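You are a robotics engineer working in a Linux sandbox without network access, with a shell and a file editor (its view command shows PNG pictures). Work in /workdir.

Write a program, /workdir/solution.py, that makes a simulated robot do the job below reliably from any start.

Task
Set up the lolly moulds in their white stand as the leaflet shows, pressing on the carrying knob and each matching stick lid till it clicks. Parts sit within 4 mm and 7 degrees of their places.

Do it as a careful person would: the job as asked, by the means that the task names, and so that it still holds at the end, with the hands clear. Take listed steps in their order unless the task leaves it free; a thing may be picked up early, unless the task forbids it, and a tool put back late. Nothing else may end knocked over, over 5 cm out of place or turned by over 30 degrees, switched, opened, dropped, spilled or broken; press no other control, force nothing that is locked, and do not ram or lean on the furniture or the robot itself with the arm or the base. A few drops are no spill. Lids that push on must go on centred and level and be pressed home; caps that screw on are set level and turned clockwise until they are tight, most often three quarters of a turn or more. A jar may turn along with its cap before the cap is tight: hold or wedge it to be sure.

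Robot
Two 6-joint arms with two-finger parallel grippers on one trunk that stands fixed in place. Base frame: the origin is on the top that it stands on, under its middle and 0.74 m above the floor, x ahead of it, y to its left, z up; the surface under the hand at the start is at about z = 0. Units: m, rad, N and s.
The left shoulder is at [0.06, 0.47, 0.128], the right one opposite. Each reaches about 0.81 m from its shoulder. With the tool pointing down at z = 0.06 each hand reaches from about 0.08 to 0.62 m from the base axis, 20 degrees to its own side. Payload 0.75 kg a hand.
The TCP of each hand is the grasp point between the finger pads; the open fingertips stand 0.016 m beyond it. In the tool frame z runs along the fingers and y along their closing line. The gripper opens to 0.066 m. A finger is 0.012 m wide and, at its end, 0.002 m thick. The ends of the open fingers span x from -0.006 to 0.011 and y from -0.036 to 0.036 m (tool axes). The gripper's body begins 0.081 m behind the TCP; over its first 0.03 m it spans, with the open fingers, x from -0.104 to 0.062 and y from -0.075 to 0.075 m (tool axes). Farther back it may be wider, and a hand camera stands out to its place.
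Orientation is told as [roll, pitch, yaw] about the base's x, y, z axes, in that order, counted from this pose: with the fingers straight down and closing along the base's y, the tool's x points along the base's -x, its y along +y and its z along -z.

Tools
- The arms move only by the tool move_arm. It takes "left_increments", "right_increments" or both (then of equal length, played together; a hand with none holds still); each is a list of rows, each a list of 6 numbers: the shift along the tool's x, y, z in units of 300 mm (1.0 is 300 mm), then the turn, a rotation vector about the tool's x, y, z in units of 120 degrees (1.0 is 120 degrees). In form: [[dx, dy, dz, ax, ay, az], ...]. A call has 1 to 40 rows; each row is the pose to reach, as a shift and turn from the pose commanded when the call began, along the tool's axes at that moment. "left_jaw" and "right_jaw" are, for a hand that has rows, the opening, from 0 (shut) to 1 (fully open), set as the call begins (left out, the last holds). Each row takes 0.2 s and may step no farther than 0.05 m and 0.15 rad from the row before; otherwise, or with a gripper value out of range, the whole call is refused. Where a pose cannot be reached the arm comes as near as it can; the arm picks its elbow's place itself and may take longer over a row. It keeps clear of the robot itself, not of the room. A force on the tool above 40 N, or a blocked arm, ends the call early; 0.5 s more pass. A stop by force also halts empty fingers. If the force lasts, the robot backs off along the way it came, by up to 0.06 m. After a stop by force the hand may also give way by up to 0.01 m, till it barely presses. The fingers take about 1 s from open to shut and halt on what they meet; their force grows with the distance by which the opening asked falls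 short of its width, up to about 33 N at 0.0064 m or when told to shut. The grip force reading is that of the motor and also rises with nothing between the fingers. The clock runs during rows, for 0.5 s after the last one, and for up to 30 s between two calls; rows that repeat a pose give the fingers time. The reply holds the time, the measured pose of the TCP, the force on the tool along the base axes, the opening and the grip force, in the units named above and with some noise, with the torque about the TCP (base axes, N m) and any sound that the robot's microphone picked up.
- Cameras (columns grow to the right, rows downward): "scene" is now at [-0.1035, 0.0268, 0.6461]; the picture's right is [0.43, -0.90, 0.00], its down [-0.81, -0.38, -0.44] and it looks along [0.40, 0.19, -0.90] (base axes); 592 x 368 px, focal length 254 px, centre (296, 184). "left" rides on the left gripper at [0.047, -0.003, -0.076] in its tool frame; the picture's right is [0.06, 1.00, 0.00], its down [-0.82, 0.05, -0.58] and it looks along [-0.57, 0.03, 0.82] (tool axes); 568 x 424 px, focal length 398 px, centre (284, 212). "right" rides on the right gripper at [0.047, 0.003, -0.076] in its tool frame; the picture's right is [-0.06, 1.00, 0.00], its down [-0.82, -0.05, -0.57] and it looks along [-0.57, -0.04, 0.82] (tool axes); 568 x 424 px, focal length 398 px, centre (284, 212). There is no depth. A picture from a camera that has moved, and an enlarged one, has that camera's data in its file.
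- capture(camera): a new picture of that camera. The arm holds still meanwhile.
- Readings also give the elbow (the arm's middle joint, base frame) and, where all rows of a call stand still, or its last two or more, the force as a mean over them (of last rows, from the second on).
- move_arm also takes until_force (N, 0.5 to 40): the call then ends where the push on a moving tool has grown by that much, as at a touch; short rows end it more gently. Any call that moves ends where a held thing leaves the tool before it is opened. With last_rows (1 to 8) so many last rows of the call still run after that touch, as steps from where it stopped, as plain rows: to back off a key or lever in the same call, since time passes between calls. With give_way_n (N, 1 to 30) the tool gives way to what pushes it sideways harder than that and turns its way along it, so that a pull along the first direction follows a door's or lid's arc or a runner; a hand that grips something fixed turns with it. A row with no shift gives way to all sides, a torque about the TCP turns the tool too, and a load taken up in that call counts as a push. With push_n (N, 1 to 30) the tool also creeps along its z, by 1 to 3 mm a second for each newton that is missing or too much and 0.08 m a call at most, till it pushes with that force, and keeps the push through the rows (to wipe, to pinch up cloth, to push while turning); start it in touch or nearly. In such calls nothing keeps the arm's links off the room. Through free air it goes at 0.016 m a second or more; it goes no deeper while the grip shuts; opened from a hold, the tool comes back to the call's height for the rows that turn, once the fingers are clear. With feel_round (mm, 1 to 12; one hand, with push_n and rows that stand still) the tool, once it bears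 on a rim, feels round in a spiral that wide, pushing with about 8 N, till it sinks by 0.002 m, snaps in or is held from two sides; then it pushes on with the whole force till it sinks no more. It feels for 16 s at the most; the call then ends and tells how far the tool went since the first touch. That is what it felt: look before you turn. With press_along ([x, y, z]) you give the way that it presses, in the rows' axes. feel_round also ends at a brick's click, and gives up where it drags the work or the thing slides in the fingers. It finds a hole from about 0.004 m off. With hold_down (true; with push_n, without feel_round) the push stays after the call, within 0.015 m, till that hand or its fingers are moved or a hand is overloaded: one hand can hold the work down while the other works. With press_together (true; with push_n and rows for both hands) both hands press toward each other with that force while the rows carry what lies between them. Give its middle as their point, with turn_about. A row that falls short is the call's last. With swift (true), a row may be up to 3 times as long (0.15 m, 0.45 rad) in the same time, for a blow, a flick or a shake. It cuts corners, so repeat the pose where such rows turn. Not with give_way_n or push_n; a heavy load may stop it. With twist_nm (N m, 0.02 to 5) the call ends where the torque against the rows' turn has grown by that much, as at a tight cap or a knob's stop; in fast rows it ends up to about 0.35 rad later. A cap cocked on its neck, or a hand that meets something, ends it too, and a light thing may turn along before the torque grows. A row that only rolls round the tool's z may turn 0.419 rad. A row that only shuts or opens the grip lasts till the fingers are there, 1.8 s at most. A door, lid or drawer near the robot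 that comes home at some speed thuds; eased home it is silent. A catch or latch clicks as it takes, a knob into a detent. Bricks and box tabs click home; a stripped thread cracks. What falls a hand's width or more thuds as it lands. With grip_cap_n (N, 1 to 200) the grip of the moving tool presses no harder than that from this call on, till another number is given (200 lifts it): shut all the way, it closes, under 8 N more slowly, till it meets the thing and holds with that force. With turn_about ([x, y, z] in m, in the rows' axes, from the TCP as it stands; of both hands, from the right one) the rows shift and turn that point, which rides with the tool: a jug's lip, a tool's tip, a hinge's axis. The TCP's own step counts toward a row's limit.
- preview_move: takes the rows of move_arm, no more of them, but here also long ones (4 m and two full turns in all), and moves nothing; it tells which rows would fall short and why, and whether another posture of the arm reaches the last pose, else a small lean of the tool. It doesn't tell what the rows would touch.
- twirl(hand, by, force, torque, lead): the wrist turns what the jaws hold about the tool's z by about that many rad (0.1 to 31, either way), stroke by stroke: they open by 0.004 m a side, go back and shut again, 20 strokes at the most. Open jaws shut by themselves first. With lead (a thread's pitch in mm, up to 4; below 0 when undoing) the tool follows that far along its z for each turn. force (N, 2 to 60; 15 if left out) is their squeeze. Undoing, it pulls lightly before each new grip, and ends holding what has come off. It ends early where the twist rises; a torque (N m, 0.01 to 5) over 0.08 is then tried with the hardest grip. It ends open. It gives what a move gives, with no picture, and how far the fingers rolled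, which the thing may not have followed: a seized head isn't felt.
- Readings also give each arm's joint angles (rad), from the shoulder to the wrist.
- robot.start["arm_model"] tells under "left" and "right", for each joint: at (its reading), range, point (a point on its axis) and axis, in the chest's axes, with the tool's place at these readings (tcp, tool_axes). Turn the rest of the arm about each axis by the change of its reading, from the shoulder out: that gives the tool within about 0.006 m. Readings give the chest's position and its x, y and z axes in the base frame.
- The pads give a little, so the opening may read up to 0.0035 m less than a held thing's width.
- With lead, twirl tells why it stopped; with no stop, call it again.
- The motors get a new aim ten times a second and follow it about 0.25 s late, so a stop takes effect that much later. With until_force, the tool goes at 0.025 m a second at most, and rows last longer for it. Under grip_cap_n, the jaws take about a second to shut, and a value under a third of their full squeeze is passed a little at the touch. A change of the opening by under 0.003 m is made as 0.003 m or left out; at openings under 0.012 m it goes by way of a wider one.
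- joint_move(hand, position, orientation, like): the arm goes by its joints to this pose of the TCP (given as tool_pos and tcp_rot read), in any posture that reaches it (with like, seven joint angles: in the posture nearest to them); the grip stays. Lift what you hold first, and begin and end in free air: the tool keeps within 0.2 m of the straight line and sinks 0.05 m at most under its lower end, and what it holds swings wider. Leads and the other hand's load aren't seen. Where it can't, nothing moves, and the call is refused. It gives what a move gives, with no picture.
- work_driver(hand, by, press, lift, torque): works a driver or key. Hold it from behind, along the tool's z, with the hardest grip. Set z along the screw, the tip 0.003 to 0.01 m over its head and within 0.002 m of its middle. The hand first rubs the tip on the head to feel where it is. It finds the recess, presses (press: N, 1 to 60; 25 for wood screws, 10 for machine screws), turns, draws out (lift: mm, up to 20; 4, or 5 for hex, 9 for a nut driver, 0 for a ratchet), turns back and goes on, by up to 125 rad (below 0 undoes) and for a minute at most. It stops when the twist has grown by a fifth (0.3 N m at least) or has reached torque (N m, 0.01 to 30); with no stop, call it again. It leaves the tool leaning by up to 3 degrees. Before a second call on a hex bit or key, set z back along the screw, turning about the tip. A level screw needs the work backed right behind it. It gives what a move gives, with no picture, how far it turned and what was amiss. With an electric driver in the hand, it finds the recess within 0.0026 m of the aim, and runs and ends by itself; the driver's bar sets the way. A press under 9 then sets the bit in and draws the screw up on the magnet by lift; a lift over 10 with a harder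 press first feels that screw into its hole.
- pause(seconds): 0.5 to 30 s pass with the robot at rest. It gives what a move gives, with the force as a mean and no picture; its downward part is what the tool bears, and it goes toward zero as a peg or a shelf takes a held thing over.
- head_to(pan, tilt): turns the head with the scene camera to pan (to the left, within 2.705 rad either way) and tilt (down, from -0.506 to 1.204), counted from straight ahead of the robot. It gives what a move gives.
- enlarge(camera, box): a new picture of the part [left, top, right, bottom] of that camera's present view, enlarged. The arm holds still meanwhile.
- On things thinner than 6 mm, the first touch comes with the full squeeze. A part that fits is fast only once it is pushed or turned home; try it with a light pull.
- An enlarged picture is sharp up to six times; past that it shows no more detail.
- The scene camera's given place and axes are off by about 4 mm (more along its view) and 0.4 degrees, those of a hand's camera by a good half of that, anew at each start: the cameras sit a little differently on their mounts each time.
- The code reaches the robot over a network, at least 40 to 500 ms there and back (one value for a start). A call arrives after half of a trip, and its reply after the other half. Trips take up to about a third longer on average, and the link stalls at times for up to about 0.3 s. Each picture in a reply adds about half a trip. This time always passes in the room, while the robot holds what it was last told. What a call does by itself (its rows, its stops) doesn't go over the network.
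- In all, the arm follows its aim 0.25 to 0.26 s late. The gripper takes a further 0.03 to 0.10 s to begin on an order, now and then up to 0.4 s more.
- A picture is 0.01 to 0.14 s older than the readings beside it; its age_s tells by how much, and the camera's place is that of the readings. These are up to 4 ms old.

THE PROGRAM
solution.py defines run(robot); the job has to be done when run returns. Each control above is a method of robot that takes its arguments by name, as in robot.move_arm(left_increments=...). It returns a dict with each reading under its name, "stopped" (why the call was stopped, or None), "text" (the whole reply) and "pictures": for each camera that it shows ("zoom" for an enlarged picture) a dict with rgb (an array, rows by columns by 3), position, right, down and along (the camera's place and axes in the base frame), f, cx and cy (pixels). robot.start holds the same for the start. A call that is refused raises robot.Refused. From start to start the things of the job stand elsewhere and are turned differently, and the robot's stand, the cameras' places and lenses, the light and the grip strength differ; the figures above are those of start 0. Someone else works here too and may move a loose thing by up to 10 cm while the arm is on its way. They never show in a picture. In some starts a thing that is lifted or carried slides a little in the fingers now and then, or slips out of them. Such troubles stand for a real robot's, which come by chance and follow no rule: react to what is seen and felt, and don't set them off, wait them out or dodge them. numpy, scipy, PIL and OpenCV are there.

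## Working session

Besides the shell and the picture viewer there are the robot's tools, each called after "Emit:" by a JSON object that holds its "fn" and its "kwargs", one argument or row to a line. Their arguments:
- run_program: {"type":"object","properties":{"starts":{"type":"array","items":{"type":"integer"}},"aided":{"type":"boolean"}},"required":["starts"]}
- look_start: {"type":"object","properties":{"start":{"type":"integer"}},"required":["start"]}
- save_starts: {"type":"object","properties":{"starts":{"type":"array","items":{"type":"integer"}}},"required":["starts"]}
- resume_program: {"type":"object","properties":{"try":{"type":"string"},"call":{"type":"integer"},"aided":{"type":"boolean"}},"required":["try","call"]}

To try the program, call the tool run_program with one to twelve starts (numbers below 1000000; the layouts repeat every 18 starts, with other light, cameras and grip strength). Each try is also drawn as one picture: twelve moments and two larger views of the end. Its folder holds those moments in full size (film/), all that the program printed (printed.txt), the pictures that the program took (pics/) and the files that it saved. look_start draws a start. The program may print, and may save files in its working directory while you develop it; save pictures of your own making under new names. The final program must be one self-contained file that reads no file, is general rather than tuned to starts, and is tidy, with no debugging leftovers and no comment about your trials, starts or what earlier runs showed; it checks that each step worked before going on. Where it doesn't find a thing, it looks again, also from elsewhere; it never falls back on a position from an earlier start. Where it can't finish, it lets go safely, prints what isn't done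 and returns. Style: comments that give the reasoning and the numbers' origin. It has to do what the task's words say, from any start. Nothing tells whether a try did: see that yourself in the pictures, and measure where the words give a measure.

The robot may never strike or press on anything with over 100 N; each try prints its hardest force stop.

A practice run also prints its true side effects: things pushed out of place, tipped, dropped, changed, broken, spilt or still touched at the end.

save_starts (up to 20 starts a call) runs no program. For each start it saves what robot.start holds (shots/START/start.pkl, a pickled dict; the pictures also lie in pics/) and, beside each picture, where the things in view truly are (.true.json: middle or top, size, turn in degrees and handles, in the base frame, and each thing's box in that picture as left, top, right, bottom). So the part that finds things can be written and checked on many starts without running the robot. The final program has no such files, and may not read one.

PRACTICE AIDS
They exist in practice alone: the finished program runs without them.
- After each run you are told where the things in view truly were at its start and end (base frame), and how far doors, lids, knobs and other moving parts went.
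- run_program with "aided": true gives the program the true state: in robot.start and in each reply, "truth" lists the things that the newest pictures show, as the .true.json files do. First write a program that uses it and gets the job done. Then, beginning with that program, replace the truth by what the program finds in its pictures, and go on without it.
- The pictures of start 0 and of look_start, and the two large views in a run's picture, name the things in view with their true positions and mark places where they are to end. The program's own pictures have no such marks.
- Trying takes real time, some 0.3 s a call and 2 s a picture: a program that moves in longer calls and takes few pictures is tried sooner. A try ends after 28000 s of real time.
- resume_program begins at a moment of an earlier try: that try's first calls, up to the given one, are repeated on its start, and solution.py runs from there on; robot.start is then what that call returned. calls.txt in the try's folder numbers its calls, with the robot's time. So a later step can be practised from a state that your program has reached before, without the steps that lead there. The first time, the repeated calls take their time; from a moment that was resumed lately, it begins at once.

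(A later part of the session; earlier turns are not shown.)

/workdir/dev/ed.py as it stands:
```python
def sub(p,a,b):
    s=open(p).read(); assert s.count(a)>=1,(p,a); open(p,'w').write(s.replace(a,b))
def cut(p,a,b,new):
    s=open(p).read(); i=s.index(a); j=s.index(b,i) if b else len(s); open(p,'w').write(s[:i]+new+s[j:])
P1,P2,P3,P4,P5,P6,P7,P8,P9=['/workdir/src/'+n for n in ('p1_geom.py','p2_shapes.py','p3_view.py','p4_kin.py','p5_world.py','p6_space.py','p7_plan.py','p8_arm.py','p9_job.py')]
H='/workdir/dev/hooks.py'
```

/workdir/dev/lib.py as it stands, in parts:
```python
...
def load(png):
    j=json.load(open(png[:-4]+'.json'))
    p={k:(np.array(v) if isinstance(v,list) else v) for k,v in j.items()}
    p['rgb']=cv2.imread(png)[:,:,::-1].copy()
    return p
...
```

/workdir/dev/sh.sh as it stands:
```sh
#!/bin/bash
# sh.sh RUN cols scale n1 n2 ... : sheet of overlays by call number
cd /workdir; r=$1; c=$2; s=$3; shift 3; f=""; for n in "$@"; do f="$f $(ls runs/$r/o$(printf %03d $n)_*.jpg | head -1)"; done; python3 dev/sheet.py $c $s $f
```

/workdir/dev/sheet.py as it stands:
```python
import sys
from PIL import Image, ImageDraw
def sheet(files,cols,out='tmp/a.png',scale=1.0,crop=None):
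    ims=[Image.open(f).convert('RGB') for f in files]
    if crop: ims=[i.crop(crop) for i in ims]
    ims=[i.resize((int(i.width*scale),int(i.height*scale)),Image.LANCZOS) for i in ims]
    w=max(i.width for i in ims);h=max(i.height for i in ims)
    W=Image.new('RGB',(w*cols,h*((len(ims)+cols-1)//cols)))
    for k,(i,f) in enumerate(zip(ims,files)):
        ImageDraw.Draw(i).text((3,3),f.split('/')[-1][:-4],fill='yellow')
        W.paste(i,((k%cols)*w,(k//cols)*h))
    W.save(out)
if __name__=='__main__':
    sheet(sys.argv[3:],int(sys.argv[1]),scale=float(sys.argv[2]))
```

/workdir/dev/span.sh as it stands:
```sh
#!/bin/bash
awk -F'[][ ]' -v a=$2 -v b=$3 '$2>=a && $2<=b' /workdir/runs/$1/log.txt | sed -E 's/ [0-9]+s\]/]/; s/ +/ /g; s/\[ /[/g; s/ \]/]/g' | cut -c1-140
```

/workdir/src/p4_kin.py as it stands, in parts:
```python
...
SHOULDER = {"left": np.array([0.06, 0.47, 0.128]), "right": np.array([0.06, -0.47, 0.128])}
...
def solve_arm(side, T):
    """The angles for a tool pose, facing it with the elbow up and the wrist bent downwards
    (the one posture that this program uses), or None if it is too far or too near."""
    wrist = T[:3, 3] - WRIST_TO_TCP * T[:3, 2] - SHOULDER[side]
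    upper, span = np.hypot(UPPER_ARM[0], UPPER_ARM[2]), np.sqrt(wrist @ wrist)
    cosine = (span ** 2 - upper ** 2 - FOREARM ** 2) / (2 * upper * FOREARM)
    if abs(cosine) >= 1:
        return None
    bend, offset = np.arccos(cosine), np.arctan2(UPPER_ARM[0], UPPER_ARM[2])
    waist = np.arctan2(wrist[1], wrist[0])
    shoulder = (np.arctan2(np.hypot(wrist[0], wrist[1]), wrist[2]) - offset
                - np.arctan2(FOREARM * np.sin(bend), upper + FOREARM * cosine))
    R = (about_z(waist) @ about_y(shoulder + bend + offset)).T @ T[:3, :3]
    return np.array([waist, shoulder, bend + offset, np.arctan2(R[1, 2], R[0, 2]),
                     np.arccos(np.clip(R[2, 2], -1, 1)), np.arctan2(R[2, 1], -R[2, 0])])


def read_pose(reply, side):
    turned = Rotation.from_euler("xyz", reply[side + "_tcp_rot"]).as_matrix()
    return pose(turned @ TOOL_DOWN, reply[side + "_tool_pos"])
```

Emit:
{"fn": "run_program", "kwargs": {
  "starts": [19,21,26,28,29,30,31,32]
}}

```text
start 19: the program ran to its end; ended at 1403 s after 1076 calls; force stops 0; side effects: none; picture: runs/023_start19/film.png
truly, at the start (base frame, m): lolly stand middle [0.233, -0.045, 0.032], turned 91.0 degrees; pink lolly mould middle [0.227, 0.086, 0.043], turned -73.0 degrees; yellow lolly mould middle [0.102, -0.038, 0.043], turned 3.0 degrees; teal lolly mould middle [0.309, 0.101, 0.043], turned 170.0 degrees; teal lolly mould middle [0.021, 0.22, 0.043], turned -143.0 degrees; yellow lolly mould middle [0.394, 0.095, 0.043], turned 100.0 degrees; pink lolly mould middle [0.181, 0.224, 0.043], turned -81.0 degrees; pink stick lid middle [0.377, -0.321, 0.017], turned -113.0 degrees; yellow stick lid middle [0.301, -0.394, 0.017], turned 36.0 degrees; teal stick lid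 middle [0.134, -0.263, 0.017], turned 10.0 degrees; teal stick lid middle [0.106, -0.112, 0.017], turned -127.0 degrees; yellow stick lid middle [0.22, -0.305, 0.017], turned 23.0 degrees; pink stick lid middle [0.383, -0.125, 0.017], turned 166.0 degrees; carrying knob middle [0.084, -0.188, 0.014], turned 41.0 degrees; drying holder middle [0.289, -0.199, 0.035], turned -87.0 degrees; lolly set leaflet middle [0.579, 0.07, 0.133], turned -92.0 degrees
truly, at the end (base frame, m): lolly stand middle [0.23, -0.041, 0.032], turned 87.0 degrees; pink lolly mould middle [0.27, -0.092, 0.049], turned 87.0 degrees; yellow lolly mould middle [0.272, -0.043, 0.049], turned 87.0 degrees; teal lolly mould middle [0.275, 0.008, 0.049], turned 87.0 degrees; teal lolly mould middle [0.186, -0.089, 0.049], turned 88.0 degrees; yellow lolly mould middle [0.188, -0.039, 0.049], turned -93.0 degrees; pink lolly mould middle [0.19, 0.012, 0.049], turned 88.0 degrees; pink stick lid middle [0.19, 0.012, 0.085], turned -92.0 degrees; yellow stick lid middle [0.188, -0.039, 0.085], turned 87.0 degrees; teal stick lid middle [0.275, 0.008, 0.085], turned -93.0 degrees; teal stick lid middle [0.186, -0.089, 0.085], turned 88.0 degrees; yellow stick lid middle [0.272, -0.043, 0.085], turned 87.0 degrees; pink stick lid middle [0.27, -0.092, 0.085], turned -93.0 degrees; carrying knob middle [0.23, -0.041, 0.102], turned 118.0 degrees; guide post middle [0.359, -0.464, 0.099], turned -87.0 degrees; guide post middle [0.363, -0.528, 0.099], turned -87.0 degrees
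The knob, the six moulds and their lids are in place.

start 21: the program ran to its end; ended at 1355 s after 926 calls; force stops 0; side effects: none; picture: runs/023_start21/film.png
truly, at the start (base frame, m): lolly stand middle [0.284, -0.014, 0.032], turned -82.0 degrees; pink lolly mould middle [0.246, 0.22, 0.043], turned 75.0 degrees; yellow lolly mould middle [0.411, 0.056, 0.043], turned 5.0 degrees; teal lolly mould middle [0.127, -0.009, 0.043], turned 36.0 degrees; teal lolly mould middle [0.307, 0.408, 0.043], turned 57.0 degrees; yellow lolly mould middle [0.426, 0.213, 0.043], turned 45.0 degrees; pink lolly mould middle [0.06, 0.277, 0.043], turned 164.0 degrees; pink stick lid middle [0.112, -0.072, 0.017], turned 88.0 degrees; yellow stick lid middle [0.164, -0.153, 0.017], turned -104.0 degrees; teal stick lid middle [0.262, -0.143, 0.017], turned 145.0 degrees; teal stick lid middle [0.279, -0.284, 0.017], turned -79.0 degrees; yellow stick lid middle [0.375, -0.291, 0.017], turned -36.0 degrees; pink stick lid middle [0.103, -0.173, 0.017], turned -61.0 degrees; carrying knob middle [0.144, -0.268, 0.014], turned -158.0 degrees; drying holder middle [0.315, -0.201, 0.035], turned -82.0 degrees; lolly set leaflet middle [0.579, 0.034, 0.133], turned -89.0 degrees
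truly, at the end (base frame, m): lolly stand middle [0.284, -0.023, 0.032], turned -86.0 degrees; pink lolly mould middle [0.33, -0.07, 0.049], turned 94.0 degrees; yellow lolly mould middle [0.24, -0.026, 0.049], turned 94.0 degrees; teal lolly mould middle [0.322, 0.03, 0.049], turned 95.0 degrees; teal lolly mould middle [0.245, -0.076, 0.049], turned -86.0 degrees; yellow lolly mould middle [0.326, -0.019, 0.049], turned 95.0 degrees; pink lolly mould middle [0.236, 0.024, 0.049], turned 94.0 degrees; pink stick lid middle [0.33, -0.07, 0.085], turned -87.0 degrees; yellow stick lid middle [0.326, -0.019, 0.085], turned -87.0 degrees; teal stick lid middle [0.245, -0.076, 0.085], turned 94.0 degrees; teal stick lid middle [0.322, 0.03, 0.085], turned 96.0 degrees; yellow stick lid middle [0.24, -0.026, 0.085], turned -85.0 degrees; pink stick lid middle [0.236, 0.024, 0.085], turned -86.0 degrees; carrying knob middle [0.284, -0.023, 0.102], turned 91.0 degrees; guide post middle [0.363, -0.438, 0.099], turned -90.0 degrees; guide post middle [0.363, -0.502, 0.099], turned -90.0 degrees
The knob, the six moulds and their lids are in place.

start 26: the program ran to its end; ended at 1123 s after 723 calls; force stops 0; side effects: none; picture: runs/023_start26/film.png
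truly, at the start (base frame, m): lolly stand middle [0.32, 0.15, 0.032], turned -2.0 degrees; pink lolly mould middle [0.158, 0.363, 0.043], turned -18.0 degrees; yellow lolly mould middle [0.382, 0.366, 0.043], turned 77.0 degrees; teal lolly mould middle [0.326, 0.305, 0.043], turned 92.0 degrees; teal lolly mould middle [0.144, 0.133, 0.043], turned -94.0 degrees; yellow lolly mould middle [0.191, 0.221, 0.043], turned 92.0 degrees; pink lolly mould middle [0.115, -0.001, 0.043], turned 79.0 degrees; pink stick lid middle [0.093, 0.184, 0.017], turned -32.0 degrees; yellow stick lid middle [0.382, -0.177, 0.021], turned -124.0 degrees; teal stick lid middle [0.211, -0.194, 0.017], turned -18.0 degrees; teal stick lid middle [0.237, -0.032, 0.017], turned 17.0 degrees; yellow stick lid middle [0.305, -0.168, 0.022], turned -97.0 degrees; pink stick lid middle [0.064, -0.129, 0.017], turned 162.0 degrees; carrying knob middle [0.411, -0.283, 0.014], turned 123.0 degrees; drying holder middle [0.272, -0.124, 0.035], turned -91.0 degrees; lolly set leaflet middle [0.566, 0.055, 0.133], turned -88.0 degrees
truly, at the end (base frame, m): lolly stand middle [0.315, 0.153, 0.032], turned -3.0 degrees; pink lolly mould middle [0.368, 0.192, 0.049], turned -3.0 degrees; yellow lolly mould middle [0.318, 0.196, 0.049], turned -3.0 degrees; teal lolly mould middle [0.268, 0.199, 0.049], turned 177.0 degrees; teal lolly mould middle [0.362, 0.108, 0.049], turned 177.0 degrees; yellow lolly mould middle [0.312, 0.111, 0.049], turned -3.0 degrees; pink lolly mould middle [0.263, 0.112, 0.049], turned -3.0 degrees; pink stick lid middle [0.368, 0.192, 0.085], turned -3.0 degrees; yellow stick lid middle [0.312, 0.111, 0.085], turned -2.0 degrees; teal stick lid middle [0.268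, 0.199, 0.085], turned -5.0 degrees; teal stick lid middle [0.362, 0.108, 0.085], turned -3.0 degrees; yellow stick lid middle [0.318, 0.196, 0.085], turned 177.0 degrees; pink stick lid middle [0.263, 0.112, 0.085], turned -2.0 degrees; carrying knob middle [0.315, 0.153, 0.102], turned 177.0 degrees; guide post middle [0.363, -0.452, 0.099], turned -90.0 degrees; guide post middle [0.363, -0.388, 0.099], turned -90.0 degrees
The knob, the six moulds and their lids are in place.

start 28: the program ran to its end; ended at 1029 s after 740 calls; force stops 0; side effects: none; picture: runs/023_start28/film.png
truly, at the start (base frame, m): lolly stand middle [0.36, 0.091, 0.032], turned 153.0 degrees; pink lolly mould middle [0.202, 0.202, 0.043], turned 70.0 degrees; yellow lolly mould middle [0.198, 0.104, 0.043], turned -47.0 degrees; teal lolly mould middle [0.261, 0.288, 0.043], turned -36.0 degrees; teal lolly mould middle [0.557, 0.262, 0.043], turned -75.0 degrees; yellow lolly mould middle [0.329, 0.286, 0.043], turned -65.0 degrees; pink lolly mould middle [0.4, 0.275, 0.043], turned -34.0 degrees; pink stick lid middle [0.178, -0.246, 0.017], turned 159.0 degrees; yellow stick lid middle [0.411, -0.225, 0.017], turned 176.0 degrees; teal stick lid middle [0.137, -0.157, 0.017], turned -115.0 degrees; teal stick lid middle [0.456, -0.149, 0.017], turned -52.0 degrees; yellow stick lid middle [0.116, -0.043, 0.017], turned 106.0 degrees; pink stick lid middle [0.334, -0.11, 0.064], turned 20.0 degrees; carrying knob middle [0.296, -0.228, 0.014], turned 48.0 degrees; drying holder middle [0.314, -0.117, 0.035], turned -70.0 degrees; lolly set leaflet middle [0.632, -0.018, 0.133], turned -91.0 degrees
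truly, at the end (base frame, m): lolly stand middle [0.352, 0.096, 0.032], turned 157.0 degrees; pink lolly mould middle [0.415, 0.115, 0.049], turned 156.0 degrees; yellow lolly mould middle [0.369, 0.135, 0.049], turned 157.0 degrees; teal lolly mould middle [0.321, 0.155, 0.049], turned 157.0 degrees; teal lolly mould middle [0.381, 0.037, 0.049], turned -23.0 degrees; yellow lolly mould middle [0.335, 0.055, 0.049], turned -23.0 degrees; pink lolly mould middle [0.288, 0.076, 0.049], turned -22.0 degrees; pink stick lid middle [0.288, 0.076, 0.085], turned -22.0 degrees; yellow stick lid middle [0.335, 0.055, 0.085], turned -22.0 degrees; teal stick lid middle [0.321, 0.155, 0.085], turned 157.0 degrees; teal stick lid middle [0.381, 0.037, 0.085], turned 158.0 degrees; yellow stick lid middle [0.369, 0.135, 0.085], turned -23.0 degrees; pink stick lid middle [0.415, 0.115, 0.085], turned -23.0 degrees; carrying knob middle [0.352, 0.096, 0.102], turned -91.0 degrees; guide post middle [0.413, -0.452, 0.099], turned -90.0 degrees; guide post middle [0.413, -0.388, 0.099], turned -90.0 degrees
The knob, the six moulds and their lids are in place.

start 29: the program ran to its end; ended at 1160 s after 916 calls; force stops 0; side effects: none; picture: runs/023_start29/film.png
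truly, at the start (base frame, m): lolly stand middle [0.113, 0.164, 0.032], turned 172.0 degrees; pink lolly mould middle [0.247, 0.088, 0.043], turned 179.0 degrees; yellow lolly mould middle [0.185, -0.081, 0.043], turned 138.0 degrees; teal lolly mould middle [0.413, 0.309, 0.043], turned 11.0 degrees; teal lolly mould middle [0.112, 0.027, 0.043], turned 128.0 degrees; yellow lolly mould middle [0.391, 0.235, 0.043], turned -37.0 degrees; pink lolly mould middle [0.266, 0.212, 0.043], turned -54.0 degrees; pink stick lid middle [0.381, 0.088, 0.017], turned -145.0 degrees; yellow stick lid middle [0.421, -0.009, 0.017], turned 163.0 degrees; teal stick lid middle [0.094, -0.163, 0.017], turned 177.0 degrees; teal stick lid middle [0.279, -0.106, 0.015], turned -137.0 degrees; yellow stick lid middle [0.252, -0.278, 0.017], turned -35.0 degrees; pink stick lid middle [0.449, -0.238, 0.017], turned 170.0 degrees; carrying knob middle [0.379, -0.252, 0.013], turned -103.0 degrees; drying holder middle [0.308, -0.17, 0.035], turned -90.0 degrees; lolly set leaflet middle [0.577, 0.02, 0.133], turned -90.0 degrees
truly, at the end (base frame, m): lolly stand middle [0.119, 0.168, 0.032], turned 173.0 degrees; pink lolly mould middle [0.063, 0.133, 0.049], turned 173.0 degrees; yellow lolly mould middle [0.125, 0.212, 0.049], turned -7.0 degrees; teal lolly mould middle [0.075, 0.218, 0.049], turned -8.0 degrees; teal lolly mould middle [0.164, 0.12, 0.049], turned 173.0 degrees; yellow lolly mould middle [0.114, 0.126, 0.049], turned 173.0 degrees; pink lolly mould middle [0.173, 0.206, 0.049], turned -7.0 degrees; pink stick lid middle [0.173, 0.206, 0.085], turned 173.0 degrees; yellow stick lid middle [0.125, 0.212, 0.085], turned -7.0 degrees; teal stick lid middle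 [0.164, 0.12, 0.085], turned -8.0 degrees; teal stick lid middle [0.075, 0.218, 0.085], turned -9.0 degrees; yellow stick lid middle [0.114, 0.126, 0.085], turned 173.0 degrees; pink stick lid middle [0.063, 0.133, 0.085], turned -7.0 degrees; carrying knob middle [0.119, 0.168, 0.102], turned -78.0 degrees; guide post middle [0.363, -0.438, 0.099], turned -90.0 degrees; guide post middle [0.363, -0.502, 0.099], turned -90.0 degrees
The knob, the six moulds and their lids are in place.

start 30: the program ran to its end; ended at 1389 s after 1055 calls; force stops 3, the hardest at 52 N; side effects: none; picture: runs/023_start30/film.png
truly, at the start (base frame, m): lolly stand middle [0.282, -0.019, 0.032], turned 96.0 degrees; pink lolly mould middle [0.275, 0.166, 0.043], turned 61.0 degrees; yellow lolly mould middle [0.105, 0.204, 0.043], turned -57.0 degrees; teal lolly mould middle [0.288, 0.289, 0.043], turned 127.0 degrees; teal lolly mould middle [0.13, 0.049, 0.043], turned 46.0 degrees; yellow lolly mould middle [0.424, 0.01, 0.043], turned 77.0 degrees; pink lolly mould middle [0.18, 0.282, 0.043], turned 139.0 degrees; pink stick lid middle [0.288, -0.268, 0.017], turned -48.0 degrees; yellow stick lid middle [0.415, -0.258, 0.017], turned 35.0 degrees; teal stick lid middle [0.171, -0.1, 0.017], turned -25.0 degrees; teal stick lid middle [0.32, -0.35, 0.017], turned -159.0 degrees; yellow stick lid middle [0.183, -0.31, 0.017], turned 168.0 degrees; pink stick lid middle [0.122, -0.233, 0.017], turned -26.0 degrees; carrying knob middle [0.201, -0.264, 0.013], turned -65.0 degrees; drying holder middle [0.296, -0.174, 0.035], turned -87.0 degrees; lolly set leaflet middle [0.584, 0.031, 0.133], turned -90.0 degrees
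truly, at the end (base frame, m): lolly stand middle [0.281, -0.007, 0.032], turned 99.0 degrees; pink lolly mould middle [0.331, -0.051, 0.049], turned 99.0 degrees; yellow lolly mould middle [0.323, 0.0, 0.049], turned -81.0 degrees; teal lolly mould middle [0.316, 0.049, 0.049], turned 98.0 degrees; teal lolly mould middle [0.246, -0.065, 0.049], turned -81.0 degrees; yellow lolly mould middle [0.238, -0.015, 0.049], turned 99.0 degrees; pink lolly mould middle [0.23, 0.036, 0.049], turned -81.0 degrees; pink stick lid middle [0.099, 0.169, 0.022], turned -55.0 degrees; yellow stick lid middle [0.323, 0.0, 0.085], turned -81.0 degrees; teal stick lid middle [0.316, 0.049, 0.085], turned 98.0 degrees; teal stick lid middle [0.246, -0.065, 0.085], turned 100.0 degrees; yellow stick lid middle [0.238, -0.015, 0.085], turned -80.0 degrees; pink stick lid middle [0.331, -0.051, 0.085], turned 99.0 degrees; carrying knob middle [0.281, -0.007, 0.102], turned 26.0 degrees; guide post middle [0.363, -0.438, 0.099], turned -90.0 degrees; guide post middle [0.363, -0.502, 0.099], turned -90.0 degrees
Not finished, because no pink lid is to be seen. Not in place: pink lid.

start 31: the program ran to its end; ended at 0 s after 0 calls; force stops 0; side effects: none; picture: runs/023_start31/film.png
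truly, at the start (base frame, m): lolly stand middle [0.379, 0.212, 0.032], turned -156.0 degrees; pink lolly mould middle [0.147, 0.309, 0.043], turned 96.0 degrees; yellow lolly mould middle [0.1, 0.186, 0.043], turned -80.0 degrees; teal lolly mould middle [0.255, 0.06, 0.043], turned 85.0 degrees; teal lolly mould middle [0.155, 0.113, 0.043], turned 26.0 degrees; yellow lolly mould middle [0.27, 0.414, 0.043], turned -141.0 degrees; pink lolly mould middle [0.422, 0.4, 0.043], turned -176.0 degrees; pink stick lid middle [0.471, -0.046, 0.014], turned -161.0 degrees; yellow stick lid middle [0.372, -0.22, 0.017], turned -99.0 degrees; teal stick lid middle [0.329, -0.277, 0.017], turned -73.0 degrees; teal stick lid middle [0.456, -0.21, 0.017], turned -140.0 degrees; yellow stick lid middle [0.194, -0.015, 0.017], turned 4.0 degrees; pink stick lid middle [0.326, -0.041, 0.017], turned 66.0 degrees; carrying knob middle [0.282, -0.185, 0.014], turned -18.0 degrees; drying holder middle [0.338, -0.122, 0.035], turned -93.0 degrees; lolly set leaflet middle [0.617, 0.053, 0.133], turned -93.0 degrees
truly, at the end (base frame, m): lolly stand middle [0.379, 0.212, 0.032], turned -156.0 degrees; pink lolly mould middle [0.147, 0.309, 0.043], turned 96.0 degrees; yellow lolly mould middle [0.1, 0.186, 0.043], turned -80.0 degrees; teal lolly mould middle [0.255, 0.06, 0.043], turned 85.0 degrees; teal lolly mould middle [0.155, 0.113, 0.043], turned 26.0 degrees; yellow lolly mould middle [0.27, 0.414, 0.043], turned -141.0 degrees; pink lolly mould middle [0.422, 0.4, 0.043], turned -176.0 degrees; pink stick lid middle [0.471, -0.046, 0.014], turned -161.0 degrees; yellow stick lid middle [0.372, -0.22, 0.017], turned -99.0 degrees; teal stick lid middle [0.329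, -0.277, 0.017], turned -73.0 degrees; teal stick lid middle [0.456, -0.21, 0.017], turned -140.0 degrees; yellow stick lid middle [0.194, -0.015, 0.017], turned 4.0 degrees; pink stick lid middle [0.326, -0.041, 0.017], turned 66.0 degrees; carrying knob middle [0.282, -0.185, 0.014], turned -18.0 degrees; drying holder middle [0.338, -0.122, 0.035], turned -93.0 degrees; lolly set leaflet middle [0.617, 0.053, 0.133], turned -93.0 degrees
Traceback (most recent call last):
  File "solution.py", line 1928, in __init__
    self.arms[side] = Arm(robot, self.world, side, self.arms)
                      ~~~^^^^^^^^^^^^^^^^^^^^^^^^^^^^^^^^^^^^
  File "solution.py", line 1674, in __init__
    self.aim = chain(side, self.command_for(self.q))[0]
                                            ^^^^^^
  File "solution.py", line 1683, in q
    return self.tool.read + self.tool.offset
           ~~~~~~~~~~~~~~~^~~~~~~~~~~~~~~~~~
TypeError: unsupported operand type(s) for +: 'NoneType' and 'float'

start 32: the program ran to its end; ended at 1260 s after 861 calls; force stops 0; side effects: none; picture: runs/023_start32/film.png
truly, at the start (base frame, m): lolly stand middle [0.215, 0.151, 0.032], turned -27.0 degrees; pink lolly mould middle [0.364, 0.306, 0.043], turned -97.0 degrees; yellow lolly mould middle [0.439, 0.407, 0.043], turned -149.0 degrees; teal lolly mould middle [0.364, 0.227, 0.043], turned 2.0 degrees; teal lolly mould middle [0.637, 0.431, 0.043], turned -171.0 degrees; yellow lolly mould middle [0.375, 0.365, 0.043], turned -166.0 degrees; pink lolly mould middle [0.369, 0.122, 0.043], turned -36.0 degrees; pink stick lid middle [0.168, -0.004, 0.017], turned 130.0 degrees; yellow stick lid middle [0.461, 0.054, 0.017], turned 23.0 degrees; teal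 stick lid middle [0.282, -0.088, 0.015], turned 128.0 degrees; teal stick lid middle [0.23, -0.131, 0.017], turned -13.0 degrees; yellow stick lid middle [0.387, 0.061, 0.017], turned 96.0 degrees; pink stick lid middle [0.423, -0.142, 0.017], turned 167.0 degrees; carrying knob middle [0.493, -0.186, 0.014], turned -174.0 degrees; drying holder middle [0.35, -0.024, 0.035], turned -89.0 degrees; guide post middle [0.413, -0.288, 0.099], turned -90.0 degrees
truly, at the end (base frame, m): lolly stand middle [0.205, 0.146, 0.032], turned -27.0 degrees; pink lolly mould middle [0.269, 0.161, 0.049], turned 151.0 degrees; yellow lolly mould middle [0.186, 0.107, 0.049], turned 153.0 degrees; teal lolly mould middle [0.231, 0.086, 0.049], turned 153.0 degrees; teal lolly mould middle [0.181, 0.208, 0.049], turned 153.0 degrees; yellow lolly mould middle [0.225, 0.186, 0.049], turned 153.0 degrees; pink lolly mould middle [0.14, 0.131, 0.049], turned 153.0 degrees; pink stick lid middle [0.269, 0.161, 0.085], turned 150.0 degrees; yellow stick lid middle [0.225, 0.186, 0.085], turned -26.0 degrees; teal stick lid middle [0.181, 0.208, 0.085], turned -27.0 degrees; teal stick lid middle [0.231, 0.086, 0.085], turned 152.0 degrees; yellow stick lid middle [0.186, 0.107, 0.085], turned -27.0 degrees; pink stick lid middle [0.14, 0.131, 0.085], turned -26.0 degrees; carrying knob middle [0.205, 0.146, 0.102], turned 32.0 degrees; guide post middle [0.413, -0.352, 0.099], turned -90.0 degrees; guide post middle [0.413, -0.288, 0.099], turned -90.0 degrees
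The knob, the six moulds and their lids are in place.
```

```bash
cd /workdir && sed -i 's/\[:2600\]/[:3600]/' dev/summ.py && python3 dev/summ.py 023_start{19,21,26,28,29,30,32} | sed -E 's/stopped in row [0-9]+ \((left|right) hand\): //g; s/the force on the tool passed its[^!]*/FORCE /g'; grep -h "INSPECT 13" runs/023_*/log.txt | cut -c1-110
```

```text
== 023_start19 
25 wK piR taL puLa16 .S in click14
84 pM piR puRa15 regain100[ 0.2 -0.2 -0.6] [ 0.2 -0. -0. ] ,sr regain124[ 0.3 4.9 -1.6] [-3.3 -0.1 2.3] ,sr regain145[-33.6 -11.7 -11. ] [ 8.3 -26.5 2.2] .sR in
173 yM piR puR ,sr .S in
239 tM piL puL .S in
275 tM piR puRa45 .S in
314 yM piL puL .sR in regain348[ 5.7 -0.7 -1.7] [ 0.4 3.8 -0.5]
355 pM piL puLa15 .S in
392 pL piL taR puR .S in click25
450 yL piR taL regain464[ 0.4 0.1 -1.4] [0.8 8.2 0.4] !464:yellow lid has slid! taL regain472[-0.3 -0.1 1.3] [-0.2 -7.5 -0.2] !472:yellow lid has slid! taL regain480[ 0.6 0. -1.6] [0.7 9.1 0.5] !480:yellow lid has slid! taL regain488[-0.5 -0.1 1.4] [-0.4 -8.1 -0.4] !488:yellow lid has slid! taL regain496[ 0.2 0. -1.8] [ 0.4 10.5 0.5] !496:yellow lid has slid! taL regain504[-0.5 -0.1 1.8] [-0.2 -8.8 -0.3] !504:yellow lid has slid! taL regain512[ 0.3 -0. -1.7] [ 0.6 10.4 0.4] !512:yellow lid has slid! taL regain520[-0.5 -0. 1.8] [-0.5 -9.6 -0.4] !520:yellow lid has slid! taL regain528[ 0.6 0.2 -1.8] [ 0.2 10.7 0.3] !528:yellow lid has slid! taL regain536[-0.6 -0.1 1.7] [-0.1 -9. -0.4] !536:yellow lid has slid! taL regain544[ 0.4 0.2 -2. ] [ 0.2 11.6 0.4] !544:yellow lid has slid! taL regain552[-0.4 -0.2 1.8] [ -0. -10. -0.3] !552:yellow lid has slid! taL regain560[ 0.5 0.1 -1.7] [ 0.4 10.3 0.4] !560:yellow lid has slid! taL regain568[-0.4 -0.1 1.4] [-0.1 -8.7 -0.4] !568:yellow lid has slid! taL regain576[ 0.8 0. -2.2] [ 0.4 10.3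 0.4] !576:yellow lid has slid! taL regain584[-0.7 -0. 1.9] [-0.3 -8.7 -0.3] !584:yellow lid has slid! taL regain592[ 0.8 0.1 -2.1] [ 0.1 10.4 0.3] !592:yellow lid has slid! taL regain600[-0.9 -0.2 2.2] [ 0.1 -9.6 -0.3] !600:yellow lid has slid! taL regain608[ 0.6 0.2 -2. ] [-0.2 11.6 0.2] !608:yellow lid has slid! taL regain616[-0.8 -0.2 2. ] [ 0.1 -9.9 -0.2] !616:yellow lid has slid! taL regain624[ 0.6 0. -2.1] [ 0.1 10.6 0.2] !624:yellow lid has slid! taL regain632[-0.8 -0. 2.2] [-0.2 -9.5 -0.3] !632:yellow lid has slid! taL regain640[ 0.8 0. -2.3] [ 0.2 11.2 0.3] !640:yellow lid has slid! taL regain648[-0.8 -0.1 2.1] [-0.3 -9.6 -0.5] !648:yellow lid has slid! taL regain656[ 0.7 0. -2. ] [ 0.4 10.4 0.4] !656:yellow lid has slid! taL regain664[-0.3 -0. 1.2] [-0.2 -8.2 -0.4] !664:yellow lid has slid! taL regain672[ 0.8 0. -2.1] [ 0.5 11. 0.4] !672:yellow lid has slid! taL regain680[-0.7 0. 2.1] [-0.5 -9.6 -0.5] !680:yellow lid has slid! taL taR puR .S in click17
749 tL piR taL puL .sR in click18
808 tL piL taR regain824[-0.1 -0.2 0.3] [-6. -0.1 -0.4] !824:teal lid has slid! taR puR .sr ,sr ,sr regain914[-0. -0.4 -1. ] [ 0.3 -1.9 1.3] .S in click18
942 yL piR taL puL .S in click16
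996 pL piR taL puL .sr .S in click21
== 023_start21 
25 wK piR taL puLa14 .S in click20
84 pM piR puRa46 .S in
125 yM piL puL .S in
165 tM piL puL .S in
208 tM piL puLa30 regain226[14. 0.9 4.4] [-0.2 10.5 -1.5] .sr regain241[-8.5 -2.8 -4.7] [ 1.6 -7.1 1.2] ,S in
269 yM piL puL .sR in !306:yellow mould is stuck in its slot! puLa15 regain314[-9.2 0.4 6.4] [-0.4 -3.5 -1. ] regain318[ 5.6 -2. -3.3] [1.6 2.5 0.5] .sR regain334[ 2.2 -0.8 -1.5] [0.9 1. 0.2] in regain337[ 3.7 0.1 -3.1] [0.1 4.8 0.4] !337:yellow mould is stuck in its slot! puLa30 .S in
370 pM piL puLa29 .sR in
409 pL piL taR puR .S in click18
460 yL piL taR puR .sr .S in click18
548 tL piR taL regain562[-0.8 0.1 2.5] [14.7 -2.3 0.1] !562:teal lid has slid! taL puL ,sr ,sr regain645[ 0.1 0. -0.5] [ 0.3 -6.2 -0.2] ,sr regain666[ 0.4 -0.3 -3.3] [-0.7 2.4 2.1] .S in click22
689 yL piR taL puL .sR in click18
752 pL piR taL puL .S in click13
810 CARRY caR(z92 w28 a15 c0.4) [0. 0.1 0. ]
825 tL piR !828:teal lid isn't where it was! search832scene[(teallid,False)] search837scene[(teallid,([258,-145,16]))]
837 tL piR taL taR puR .sR in click22
910 CARRY caR(z92 w28 a15 c0.4) [-0. -0.1 -0. ]
== 023_start26 
25 wK piR taL puL .S in click21
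82 tM piL puL ,S in
122 yM piL puL .sR in
166 pM piL puL .S in
210 pM piL puLa15 .sR in
246 yM piL puL .sR in
289 tM piL puL .S in
326 tL piR taL regain341[-0.3 0.3 0.1] [-16.7 -1.6 -0. ] !341:teal lid has slid! taL puL .S in click18
392 yL piR regain402[ 8.6 0.9 19.5] [-2.1 61.7 -1.9] taL puL .S in click19
454 pL piR taL puL .sR in click24
518 pL piR taL regain536[-0.5 0. 0.4] [28.3 -1.9 -0.3] !536:pink lid has slid! taL puL .S in click20
589 yL piR taL puL .S in click18
648 tL piR !658:teal lid has slipped from the right hand! search664scene[(teallid,([204,-213,29]))]
664 tL piR taL puL .S in click15
== 023_start28 
25 wK piR !31:fingers shut to 27 mm on the white knob!
37 wK piR taL puL .sR in click13
94 tM piL puL .S in
135 yM piL puL .S in
173 pM piL puL ,sr .sr .sR in
265 pM piL puLa15 .S in
304 yM piL puL .S in
345 tM piL puL .S in
388 tL piR taL puL .S in click14
444 yL piR taL puL .S in click14
502 pL piR taL regain517[-0.6 0.3 1. ] [-9.4 -1.9 -0.7] !517:pink lid has slid! taL puL .S in click13
567 pL piL puLa30 .S in click21
606 yL piR taL puL .S in click21
671 tL piR taL regain685[ 0.1 0.5 -0.8] [25.8 -0.5 -0.7] !685:teal lid has slid! taL puL .sR in click20
== 023_start29 
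25 wK piR taL puL .S in click16
87 tM piL puL .S in
130 yM piL puL .sr .S in
193 pM piL puL .S in
234 pM piL puL .sR in
276 yM piL puLa11 regain291[ 0.1 -4.6 -3.9] [ 3.4 -0.3 0.9] .sR in
316 CARRY caL(z92 w28 a0 c0.0) [ 0. -0. 0.]
332 tM piL puL .S in
371 tL piR taL puL ,sr .sR in click21
467 yL piR taL regain481[-2.1 0.3 4.3] [0.3 4.9 0.4] !481:yellow lid has slid! taL puL regain512[-4. 0. 0.6] [-0.1 -5.7 0.4] .S in click17
536 pL piR taL puL .sR in
604 pL piR taL puL .S in click19
663 yL piR taL regain681[ 2.4 -0.8 -0.7] [ 0.1 -1.5 -0.8] !681:yellow lid has slid! taL regain691[ 0.5 0.3 -0.2] [ 0.5 -5.2 1. ] !691:yellow lid has slid! taL regain701[ 1.8 -0.5 -0.3] [0.4 7.7 1.9] !701:yellow lid has slid! taL regain708[-0.8 -0.9 -1.9] [ 2.1 -3.4 0.6] !708:yellow lid has slid! regain711[ 1.7 -2. -2.5] [-0.4 0.1 -0. ] taL regain717[1.9 0.8 0. ] [0.2 6.9 0.1] !717:yellow lid has slid! regain720[-0.7 -0.1 -0.9] [ 1.3 -6.6 0.9] taL regain724[-3.4 3.3 4.3] [-0.1 -0. -0.1] !724:yellow lid has slid! regain727[ 2.1 -1.8 -2.8] [ 0.1 -0. 0. ] taL regain730[-2.4 2.5 3. ] [-0.2 0. -0.2] !730:yellow lid has slid! regain733[ 2.3 -2.4 -2.8] [ 0.2 -0. 0. ] taL regain736[-2.5 2.8 3.1] [-0.2 0. -0.1] !736:yellow lid has slid! regain739[ 2.2 -2.3 -2.8] [ 0.2 -0. 0. ] taL regain742[-1.3 1.4 1.5] [-0. 0.1 -0.1] !742:yellow lid has slid! taL regain751[ 2.7 1. -0.3] [-0.1 16.2 0.4] !751:yellow lid has slid! regain754[-1.2 -2.5 -1.8] [ 0.4 -16.3 -0.5] taL regain758[-3.8 4. 4.8] [-0.1 -0. -0.1] !758:yellow lid has slid! regain761[ 2.3 -2.4 -2.9] [ 0. -0. 0.] taL regain764[-3.1 3.2 3.7] [-0.1 -0. -0.2] !764:yellow lid has slid! regain767[ 2.8 -2.9 -3.5] [0.1 0. 0.1] taL regain773[ 3.3 1.6 -0.6] [-0.2 -4. -1.2] !773:yellow lid has slid! taL regain783[ 3.3 1.2 -0.6] [ 0. -2.4 -1.6] !783:yellow lid has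 slid! taL puL .sR in click16
842 tL piR taL puLa14 .S in click19
899 CARRY caL(z92 w28 a0 c0.0) [ 0. 0. -0.]
== 023_start30 
25 wK piR STOP34:FORCE !34:right arm was FORCE !
40 wK piR taL puLa14 .S in click18
100 pM piR puRa31 .sR in
141 yM piL puLa12 regain156[-0.1 4.9 -0.6] [-3.4 -0.1 -0.4] ,sr .sr regain202[ 2.3 -5.4 0.6] [3.8 1.8 1.5] .S in
228 tM piL puL .S in
268 tM piR puRa14 regain284[-0.2 8.2 -0.6] [-5.6 -0.1 -1. ] ,sr ,S in
338 yM piL puLa16 regain354[-9.4 2.5 7.1] [-0.3 -4.2 2.6] .sR regain369[ 5.4 -1.7 -4.7] [ 0.1 2.3 -1.4] regain372[-1.5 -0.3 2.8] [ 1.2 -0.1 1.4] regain375[ 0.4 0.8 -0.9] [-1.4 -0.1 -1.5] .sR in regain390[ 1.8 1.5 -2.5] [-1.4 0.7 -0. ] !390:yellow mould is stuck in its slot! puLa16 .sR regain415[-6.6 2.5 5. ] [-1.1 -2.9 0.9] in regain418[ 0.5 -0.4 -0.8] [0.3 0.1 0.2]
425 pM piL puLa15 .S in
462 pL piL !471:pink lid has slipped from the left hand! search477scene[(pinklid,([73,-189,16]))]
477 pL piL !485:pink lid has slipped from the left hand! search491scene[(pinklid,([-4,-193,16]))]
491 pL piL !500:pink lid has slipped from the left hand! search506scene[(pinklid,False)] search511scene[(pinklid,([7,-166,28]))]
511 pL piL taR puR .S in click13
567 yL piR taL regain580[-5. -0.2 -0. ] [ 0.4 12.3 -0. ] !580:yellow lid has slid! taL regain588[4.9 0.1 0.4] [ 0. -14.9 0. ] !588:yellow lid has slid! taL taR puR .sr .S in click14
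683 tL piR taL puL .sr .S in click20
760 tL piR taL puLa45 .S in click15
811 yL piR taL puL .S in click20
865 pL piR !879:thing is in the way of the right hand!
884 pL piR !887:right arm can't reach!
892 pL piR !910:thing is in the way of the right hand!
915 pL piR lost919:pink lid !919:pink lid isn't where it was! search923scene[(pinklid,([288,-266,16]))]
923 pL piR !925:pink lid has been moved!
929 pL piR lost935:pink lid !935:pink lid has gone! search940scene[(pinklid,([288,-266,17]))]
940 pL piR !942:pink lid has been moved!
946 pL piR taL puL STOP985:FORCE !985:left arm was FORCE ! puL STOP997:FORCE !997:left arm was FORCE ! puL !1003:white stand isn't where it was! search1009scene[(whitestand,False)] search1014scene[(whitestand,([280,-5,34]))]
1014 LAY pink lid search1022scene[(pinklid,False)] search1027scene[(pinklid,False)] search1028scene[(pinklid,False)] search1029scene[(pinklid,False)] search1030scene[(pinklid,False)] search1031scene[(pinklid,False)] !1031:ink lid is to be seen! search1035scene[(pinklid,False)] search1039scene[(pinklid,False)] search1040scene[(pinklid,False)] search1041scene[(pinklid,False)] search1042scene[(pinklid,False)] search1043scene[(pinklid,False)] !1043:ink lid is to be seen! search1047scene[(pinklid,False)] search1051scene[(pinklid,False)] search1052scene[(pinklid,False)] search1053scene[(pinklid,False)] search1054scene[(pinklid,False)] search1055scene[(pinklid,False)]
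== 023_start32 
25 wK piR taL puL .S in click13
79 tM piL puL regain94[-2.7 1.1 2.5] [-0.6 -1.2 -0.3] .S in
119 yM piL puL regain134[-1.4 0.1 -1. ] [-0.2 -1.3 0.9] .sR in
160 pM piL puL .sR in
207 pM piL puL .S in
242 yM piL puL .S in
285 tM piL lost287:yellow lid
296 LAY teal mould search304scene[(tealmould,([101,-211,42])),(yellowlid,([388,65,16]))]
304 tM piL puLa32 .S in
345 tL piR taL puL ,sr .sr .sr .S in click19
481 yL piL taR puRa30 ,sr .S in click26
565 pL piR taL puL .S in click17
631 pL piR taL regain647[-0.1 0.2 0.3] [-8.8 -1. -0.4] !647:pink lid has slid! taL puL .sr .S in click17
724 yL piL taR taL puL .S in click17
799 tL piR taL puL .S in click16
[1076 1350s] INSPECT 13 calls 2 open [] worst (np.float64(3.1), 'yellow mould')
[926 1242s] INSPECT 13 calls 2 open [] worst (np.float64(2.2), 'teal mould')
[723 1003s] INSPECT 13 calls 2 open [] worst (np.float64(2.1), 'pink mould')
[740 918s] INSPECT 13 calls 2 open [] worst (np.float64(4.4), 'yellow mould')
[916 1106s] INSPECT 13 calls 2 open [] worst (np.float64(7.3), 'teal mould')
[861 1133s] INSPECT 13 calls 1 open [] worst (np.float64(5.0), 'teal mould')
```

```bash
cd /workdir && cat > tmp/t31.py <<'EOF'
import sys; sys.path[:0]=['dev']
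from lib import *
bad=0; ext=[]
for s in sorted(map(int,os.listdir('shots'))):
    st=pickle.load(open(f'shots/{s}/start.pkl','rb'))
    for side in SHOULDER:
        q=solve_arm(side,read_pose(st,side)); j=np.array(st[side+'_joint angles'] if side+'_joint angles' in st else st[side+'_joint_angles'])
        ext.append(np.r_[st[side+'_tool_pos'][0],abs(st[side+'_tool_pos'][1]),st[side+'_tool_pos'][2],j])
        if q is None or q[2]<0.5 or s in (0,13): print(s,side,st[side+'_tool_pos'],st[side+'_tcp_rot'],j,q)
print(np.percentile(ext,[0,5,50,95,100],axis=0)); print([k for k in st if 'joint' in k])
EOF
python3 tmp/t31.py; head -3 runs/023_start31/calls.txt; cat runs/023_start31/pics/000_left.json; echo; cat runs/023_start31/pics/000_right.json
```

```text
0 left [0.2963, 0.444, 0.3604] [0.0, 0.016, 0.0] [ 0.11 -0.3   0.    1.43  0.    2.03  0.11] [-0.11 -0.3   1.43 -0.    2.03 -0.11]
0 right [0.3951, -0.4697, 0.2024] [-0.002, 0.017, 0.007] [ 0.   -0.07  0.    1.73 -0.    1.49 -0.01] [ 0.   -0.07  1.73 -0.    1.49 -0.  ]
13 left [0.3446, 0.2361, 0.2303] [0.012, 0.017, -0.005] [0.69 0.04 0.   1.51 0.   1.61 0.68] [-0.69  0.04  1.51 -0.    1.61 -0.68]
13 right [0.3434, -0.0728, 0.2279] [-0.02, 0.016, 0.011] [0.95 0.52 0.   0.82 0.   1.83 0.94] [0.95 0.52 0.82 0.   1.83 0.94]
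100 right [0.3503, -0.0338, 0.2219] [-0.024, 0.017, 0.009] [0.98 0.86 0.   0.21 0.   2.1  0.97] [0.98 0.85 0.23 0.   2.09 0.97]
103 right [0.3487, -0.0427, 0.2274] [-0.019, 0.014, 0.011] [0.98 0.72 0.   0.46 0.   1.98 0.96] [0.98 0.72 0.47 0.   1.98 0.97]
113 right [0.2864, -0.0275, 0.2683] [-0.019, 0.01, 0.009] [1.1  0.77 0.   0.21 0.   2.18 1.09] [1.1  0.77 0.22 0.   2.18 1.09]
119 right [0.349, -0.0435, 0.2278] [-0.019, 0.014, 0.011] [0.98 0.71 0.   0.48 0.   1.98 0.96] [0.97 0.71 0.47 0.   1.98 0.96]
131 right [0.2865, -0.0282, 0.2688] [-0.019, 0.01, 0.009] [1.1  0.75 0.   0.25 0.   2.16 1.09] [1.1  0.75 0.25 0.   2.16 1.09]
[[ 0.27  0.01  0.2  -0.05 -0.37  0.    0.21 -0.    1.49 -0.05]
 [ 0.28  0.04  0.2   0.   -0.26  0.    0.59 -0.    1.49 -0.01]
 [ 0.34  0.21  0.23  0.86  0.07  0.    1.38  0.    1.76  0.85]
 [ 0.4   0.47  0.32  1.08  0.65  0.    1.74  0.    1.96  1.07]
 [ 0.42  0.48  0.36  1.11  0.86  0.    1.81  0.    2.18  1.1 ]]
['left_joint angles', 'right_joint angles']
{"position": [0.2902, 0.2438, 0.3062], "right": [-0.0579, 0.9983, 0.0141], "down": [0.8254, 0.04, 0.563], "along": [0.5615, 0.0443, -0.8263], "f": 398.4, "cx": 284.0, "cy": 212.0, "age_s": 0.017}
{"position": [0.2407, -0.0138, 0.3297], "right": [0.0474, 0.9988, -0.0169], "down": [0.823, -0.0295, 0.5673], "along": [0.5661, -0.0407, -0.8233], "f": 398.4, "cx": 284.0, "cy": 212.0, "age_s": 0.028}head: cannot open 'runs/023_start31/calls.txt' for reading: No such file or directory
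```

Emit:
{"fn": "save_starts", "kwargs": {
  "starts": [31]
}}

```text
shots/31: start.pkl, pics/000_scene.true.json, pics/000_right.true.json, pics/000_left.true.json
```

```bash
cd /workdir && python3 - <<'EOF'
import sys; sys.path[:0]=['dev']
from ed import *
sub(P4, '''    if abs(cosine) >= 1:
        return None
    bend, offset = np.arccos(cosine), np''', '''    if abs(cosine) > 1.02:  # a straight arm may read a millimetre or two longer than it is
        return None
    cosine = np.clip(cosine, -1, 1)
    bend, offset = np.arccos(cosine), np''')
EOF
python3 tmp/t31.py | grep "^31"; dev/span.sh 023_start30 149 178 | grep -v "mv \|regain.*False"; dev/sh.sh 023_start30 3 0.75 152 155 159 156 160 175
```

```text
31 right [0.2869, -0.017, 0.2543] [-0.018, 0.011, 0.012] [1.1  0.81 0.   0.2  0.   2.16 1.09] [1.11 0.81 0.2  0.   2.16 1.09]
[149] jaws l 0 -> 22.5
[151] look left 1 yellow mould: 0.87 [5.4 1.1 0.9][-0.8 3. -0.4]
[151] yellow mould puL(z73 w24 a12 c3.6) [96. 202. 112.]
[153] look left 5 S yellow mould: 0.51 [0.4 1.3 -0.1][-0.9 0.3 -0.1]
[155] look left 6 S yellow mould: 0.88 [-0.2 0.3 -0.2][-0.2 -0.2 -0.2]
[156] look scene 4 S yellow mould: unseen
[156] regain yellow mould True [-0.1 4.9 -0.6] [-3.4 -0.1 -0.4]
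[159] look left 5 S wood holder: 1.00 MOVED [0.2 -3.9 0.][0. 0. -0.1]; yellow mould: 0.89 [-0.1 0.1 -0.][-0. -0.1 0.]
[160] look scene 4 S yellow mould: unseen
[167] DIP False [2.8 1.4 5.4] -> [1.9 0.4 0.1] n 5 F [2.3 -3.4 8.6]
[170] SINK False [-3.2 -4.9 0.3] -> [-3.5 -5.6 0.] n 2 at [3.8 -5.5 45.6] tilt [1.4 4.9] yaw -0.1 F [-0.6 1.1 11.8]
[174] RIGHT False [9.6 16.5 0.1] -> [11.3 16. -0.3] n 3 at [0.9 -8. 43.7] tilt [-0.9 0.9] yaw -0.5 F [-3.8 7.5 7.6]
[175] look left 4 S yellow mould: 0.85 [-0. -4.9 0.4][3.4 0.1 0.9]
[176] look scene 3 S yellow mould: unseen
[178] look left 6 S yellow mould: 0.84 [-0.2 0.4 -0.2][-0.1 -0.2 -0.9]ls: cannot access 'runs/023_start30/o152_*.jpg': No such file or directory
```

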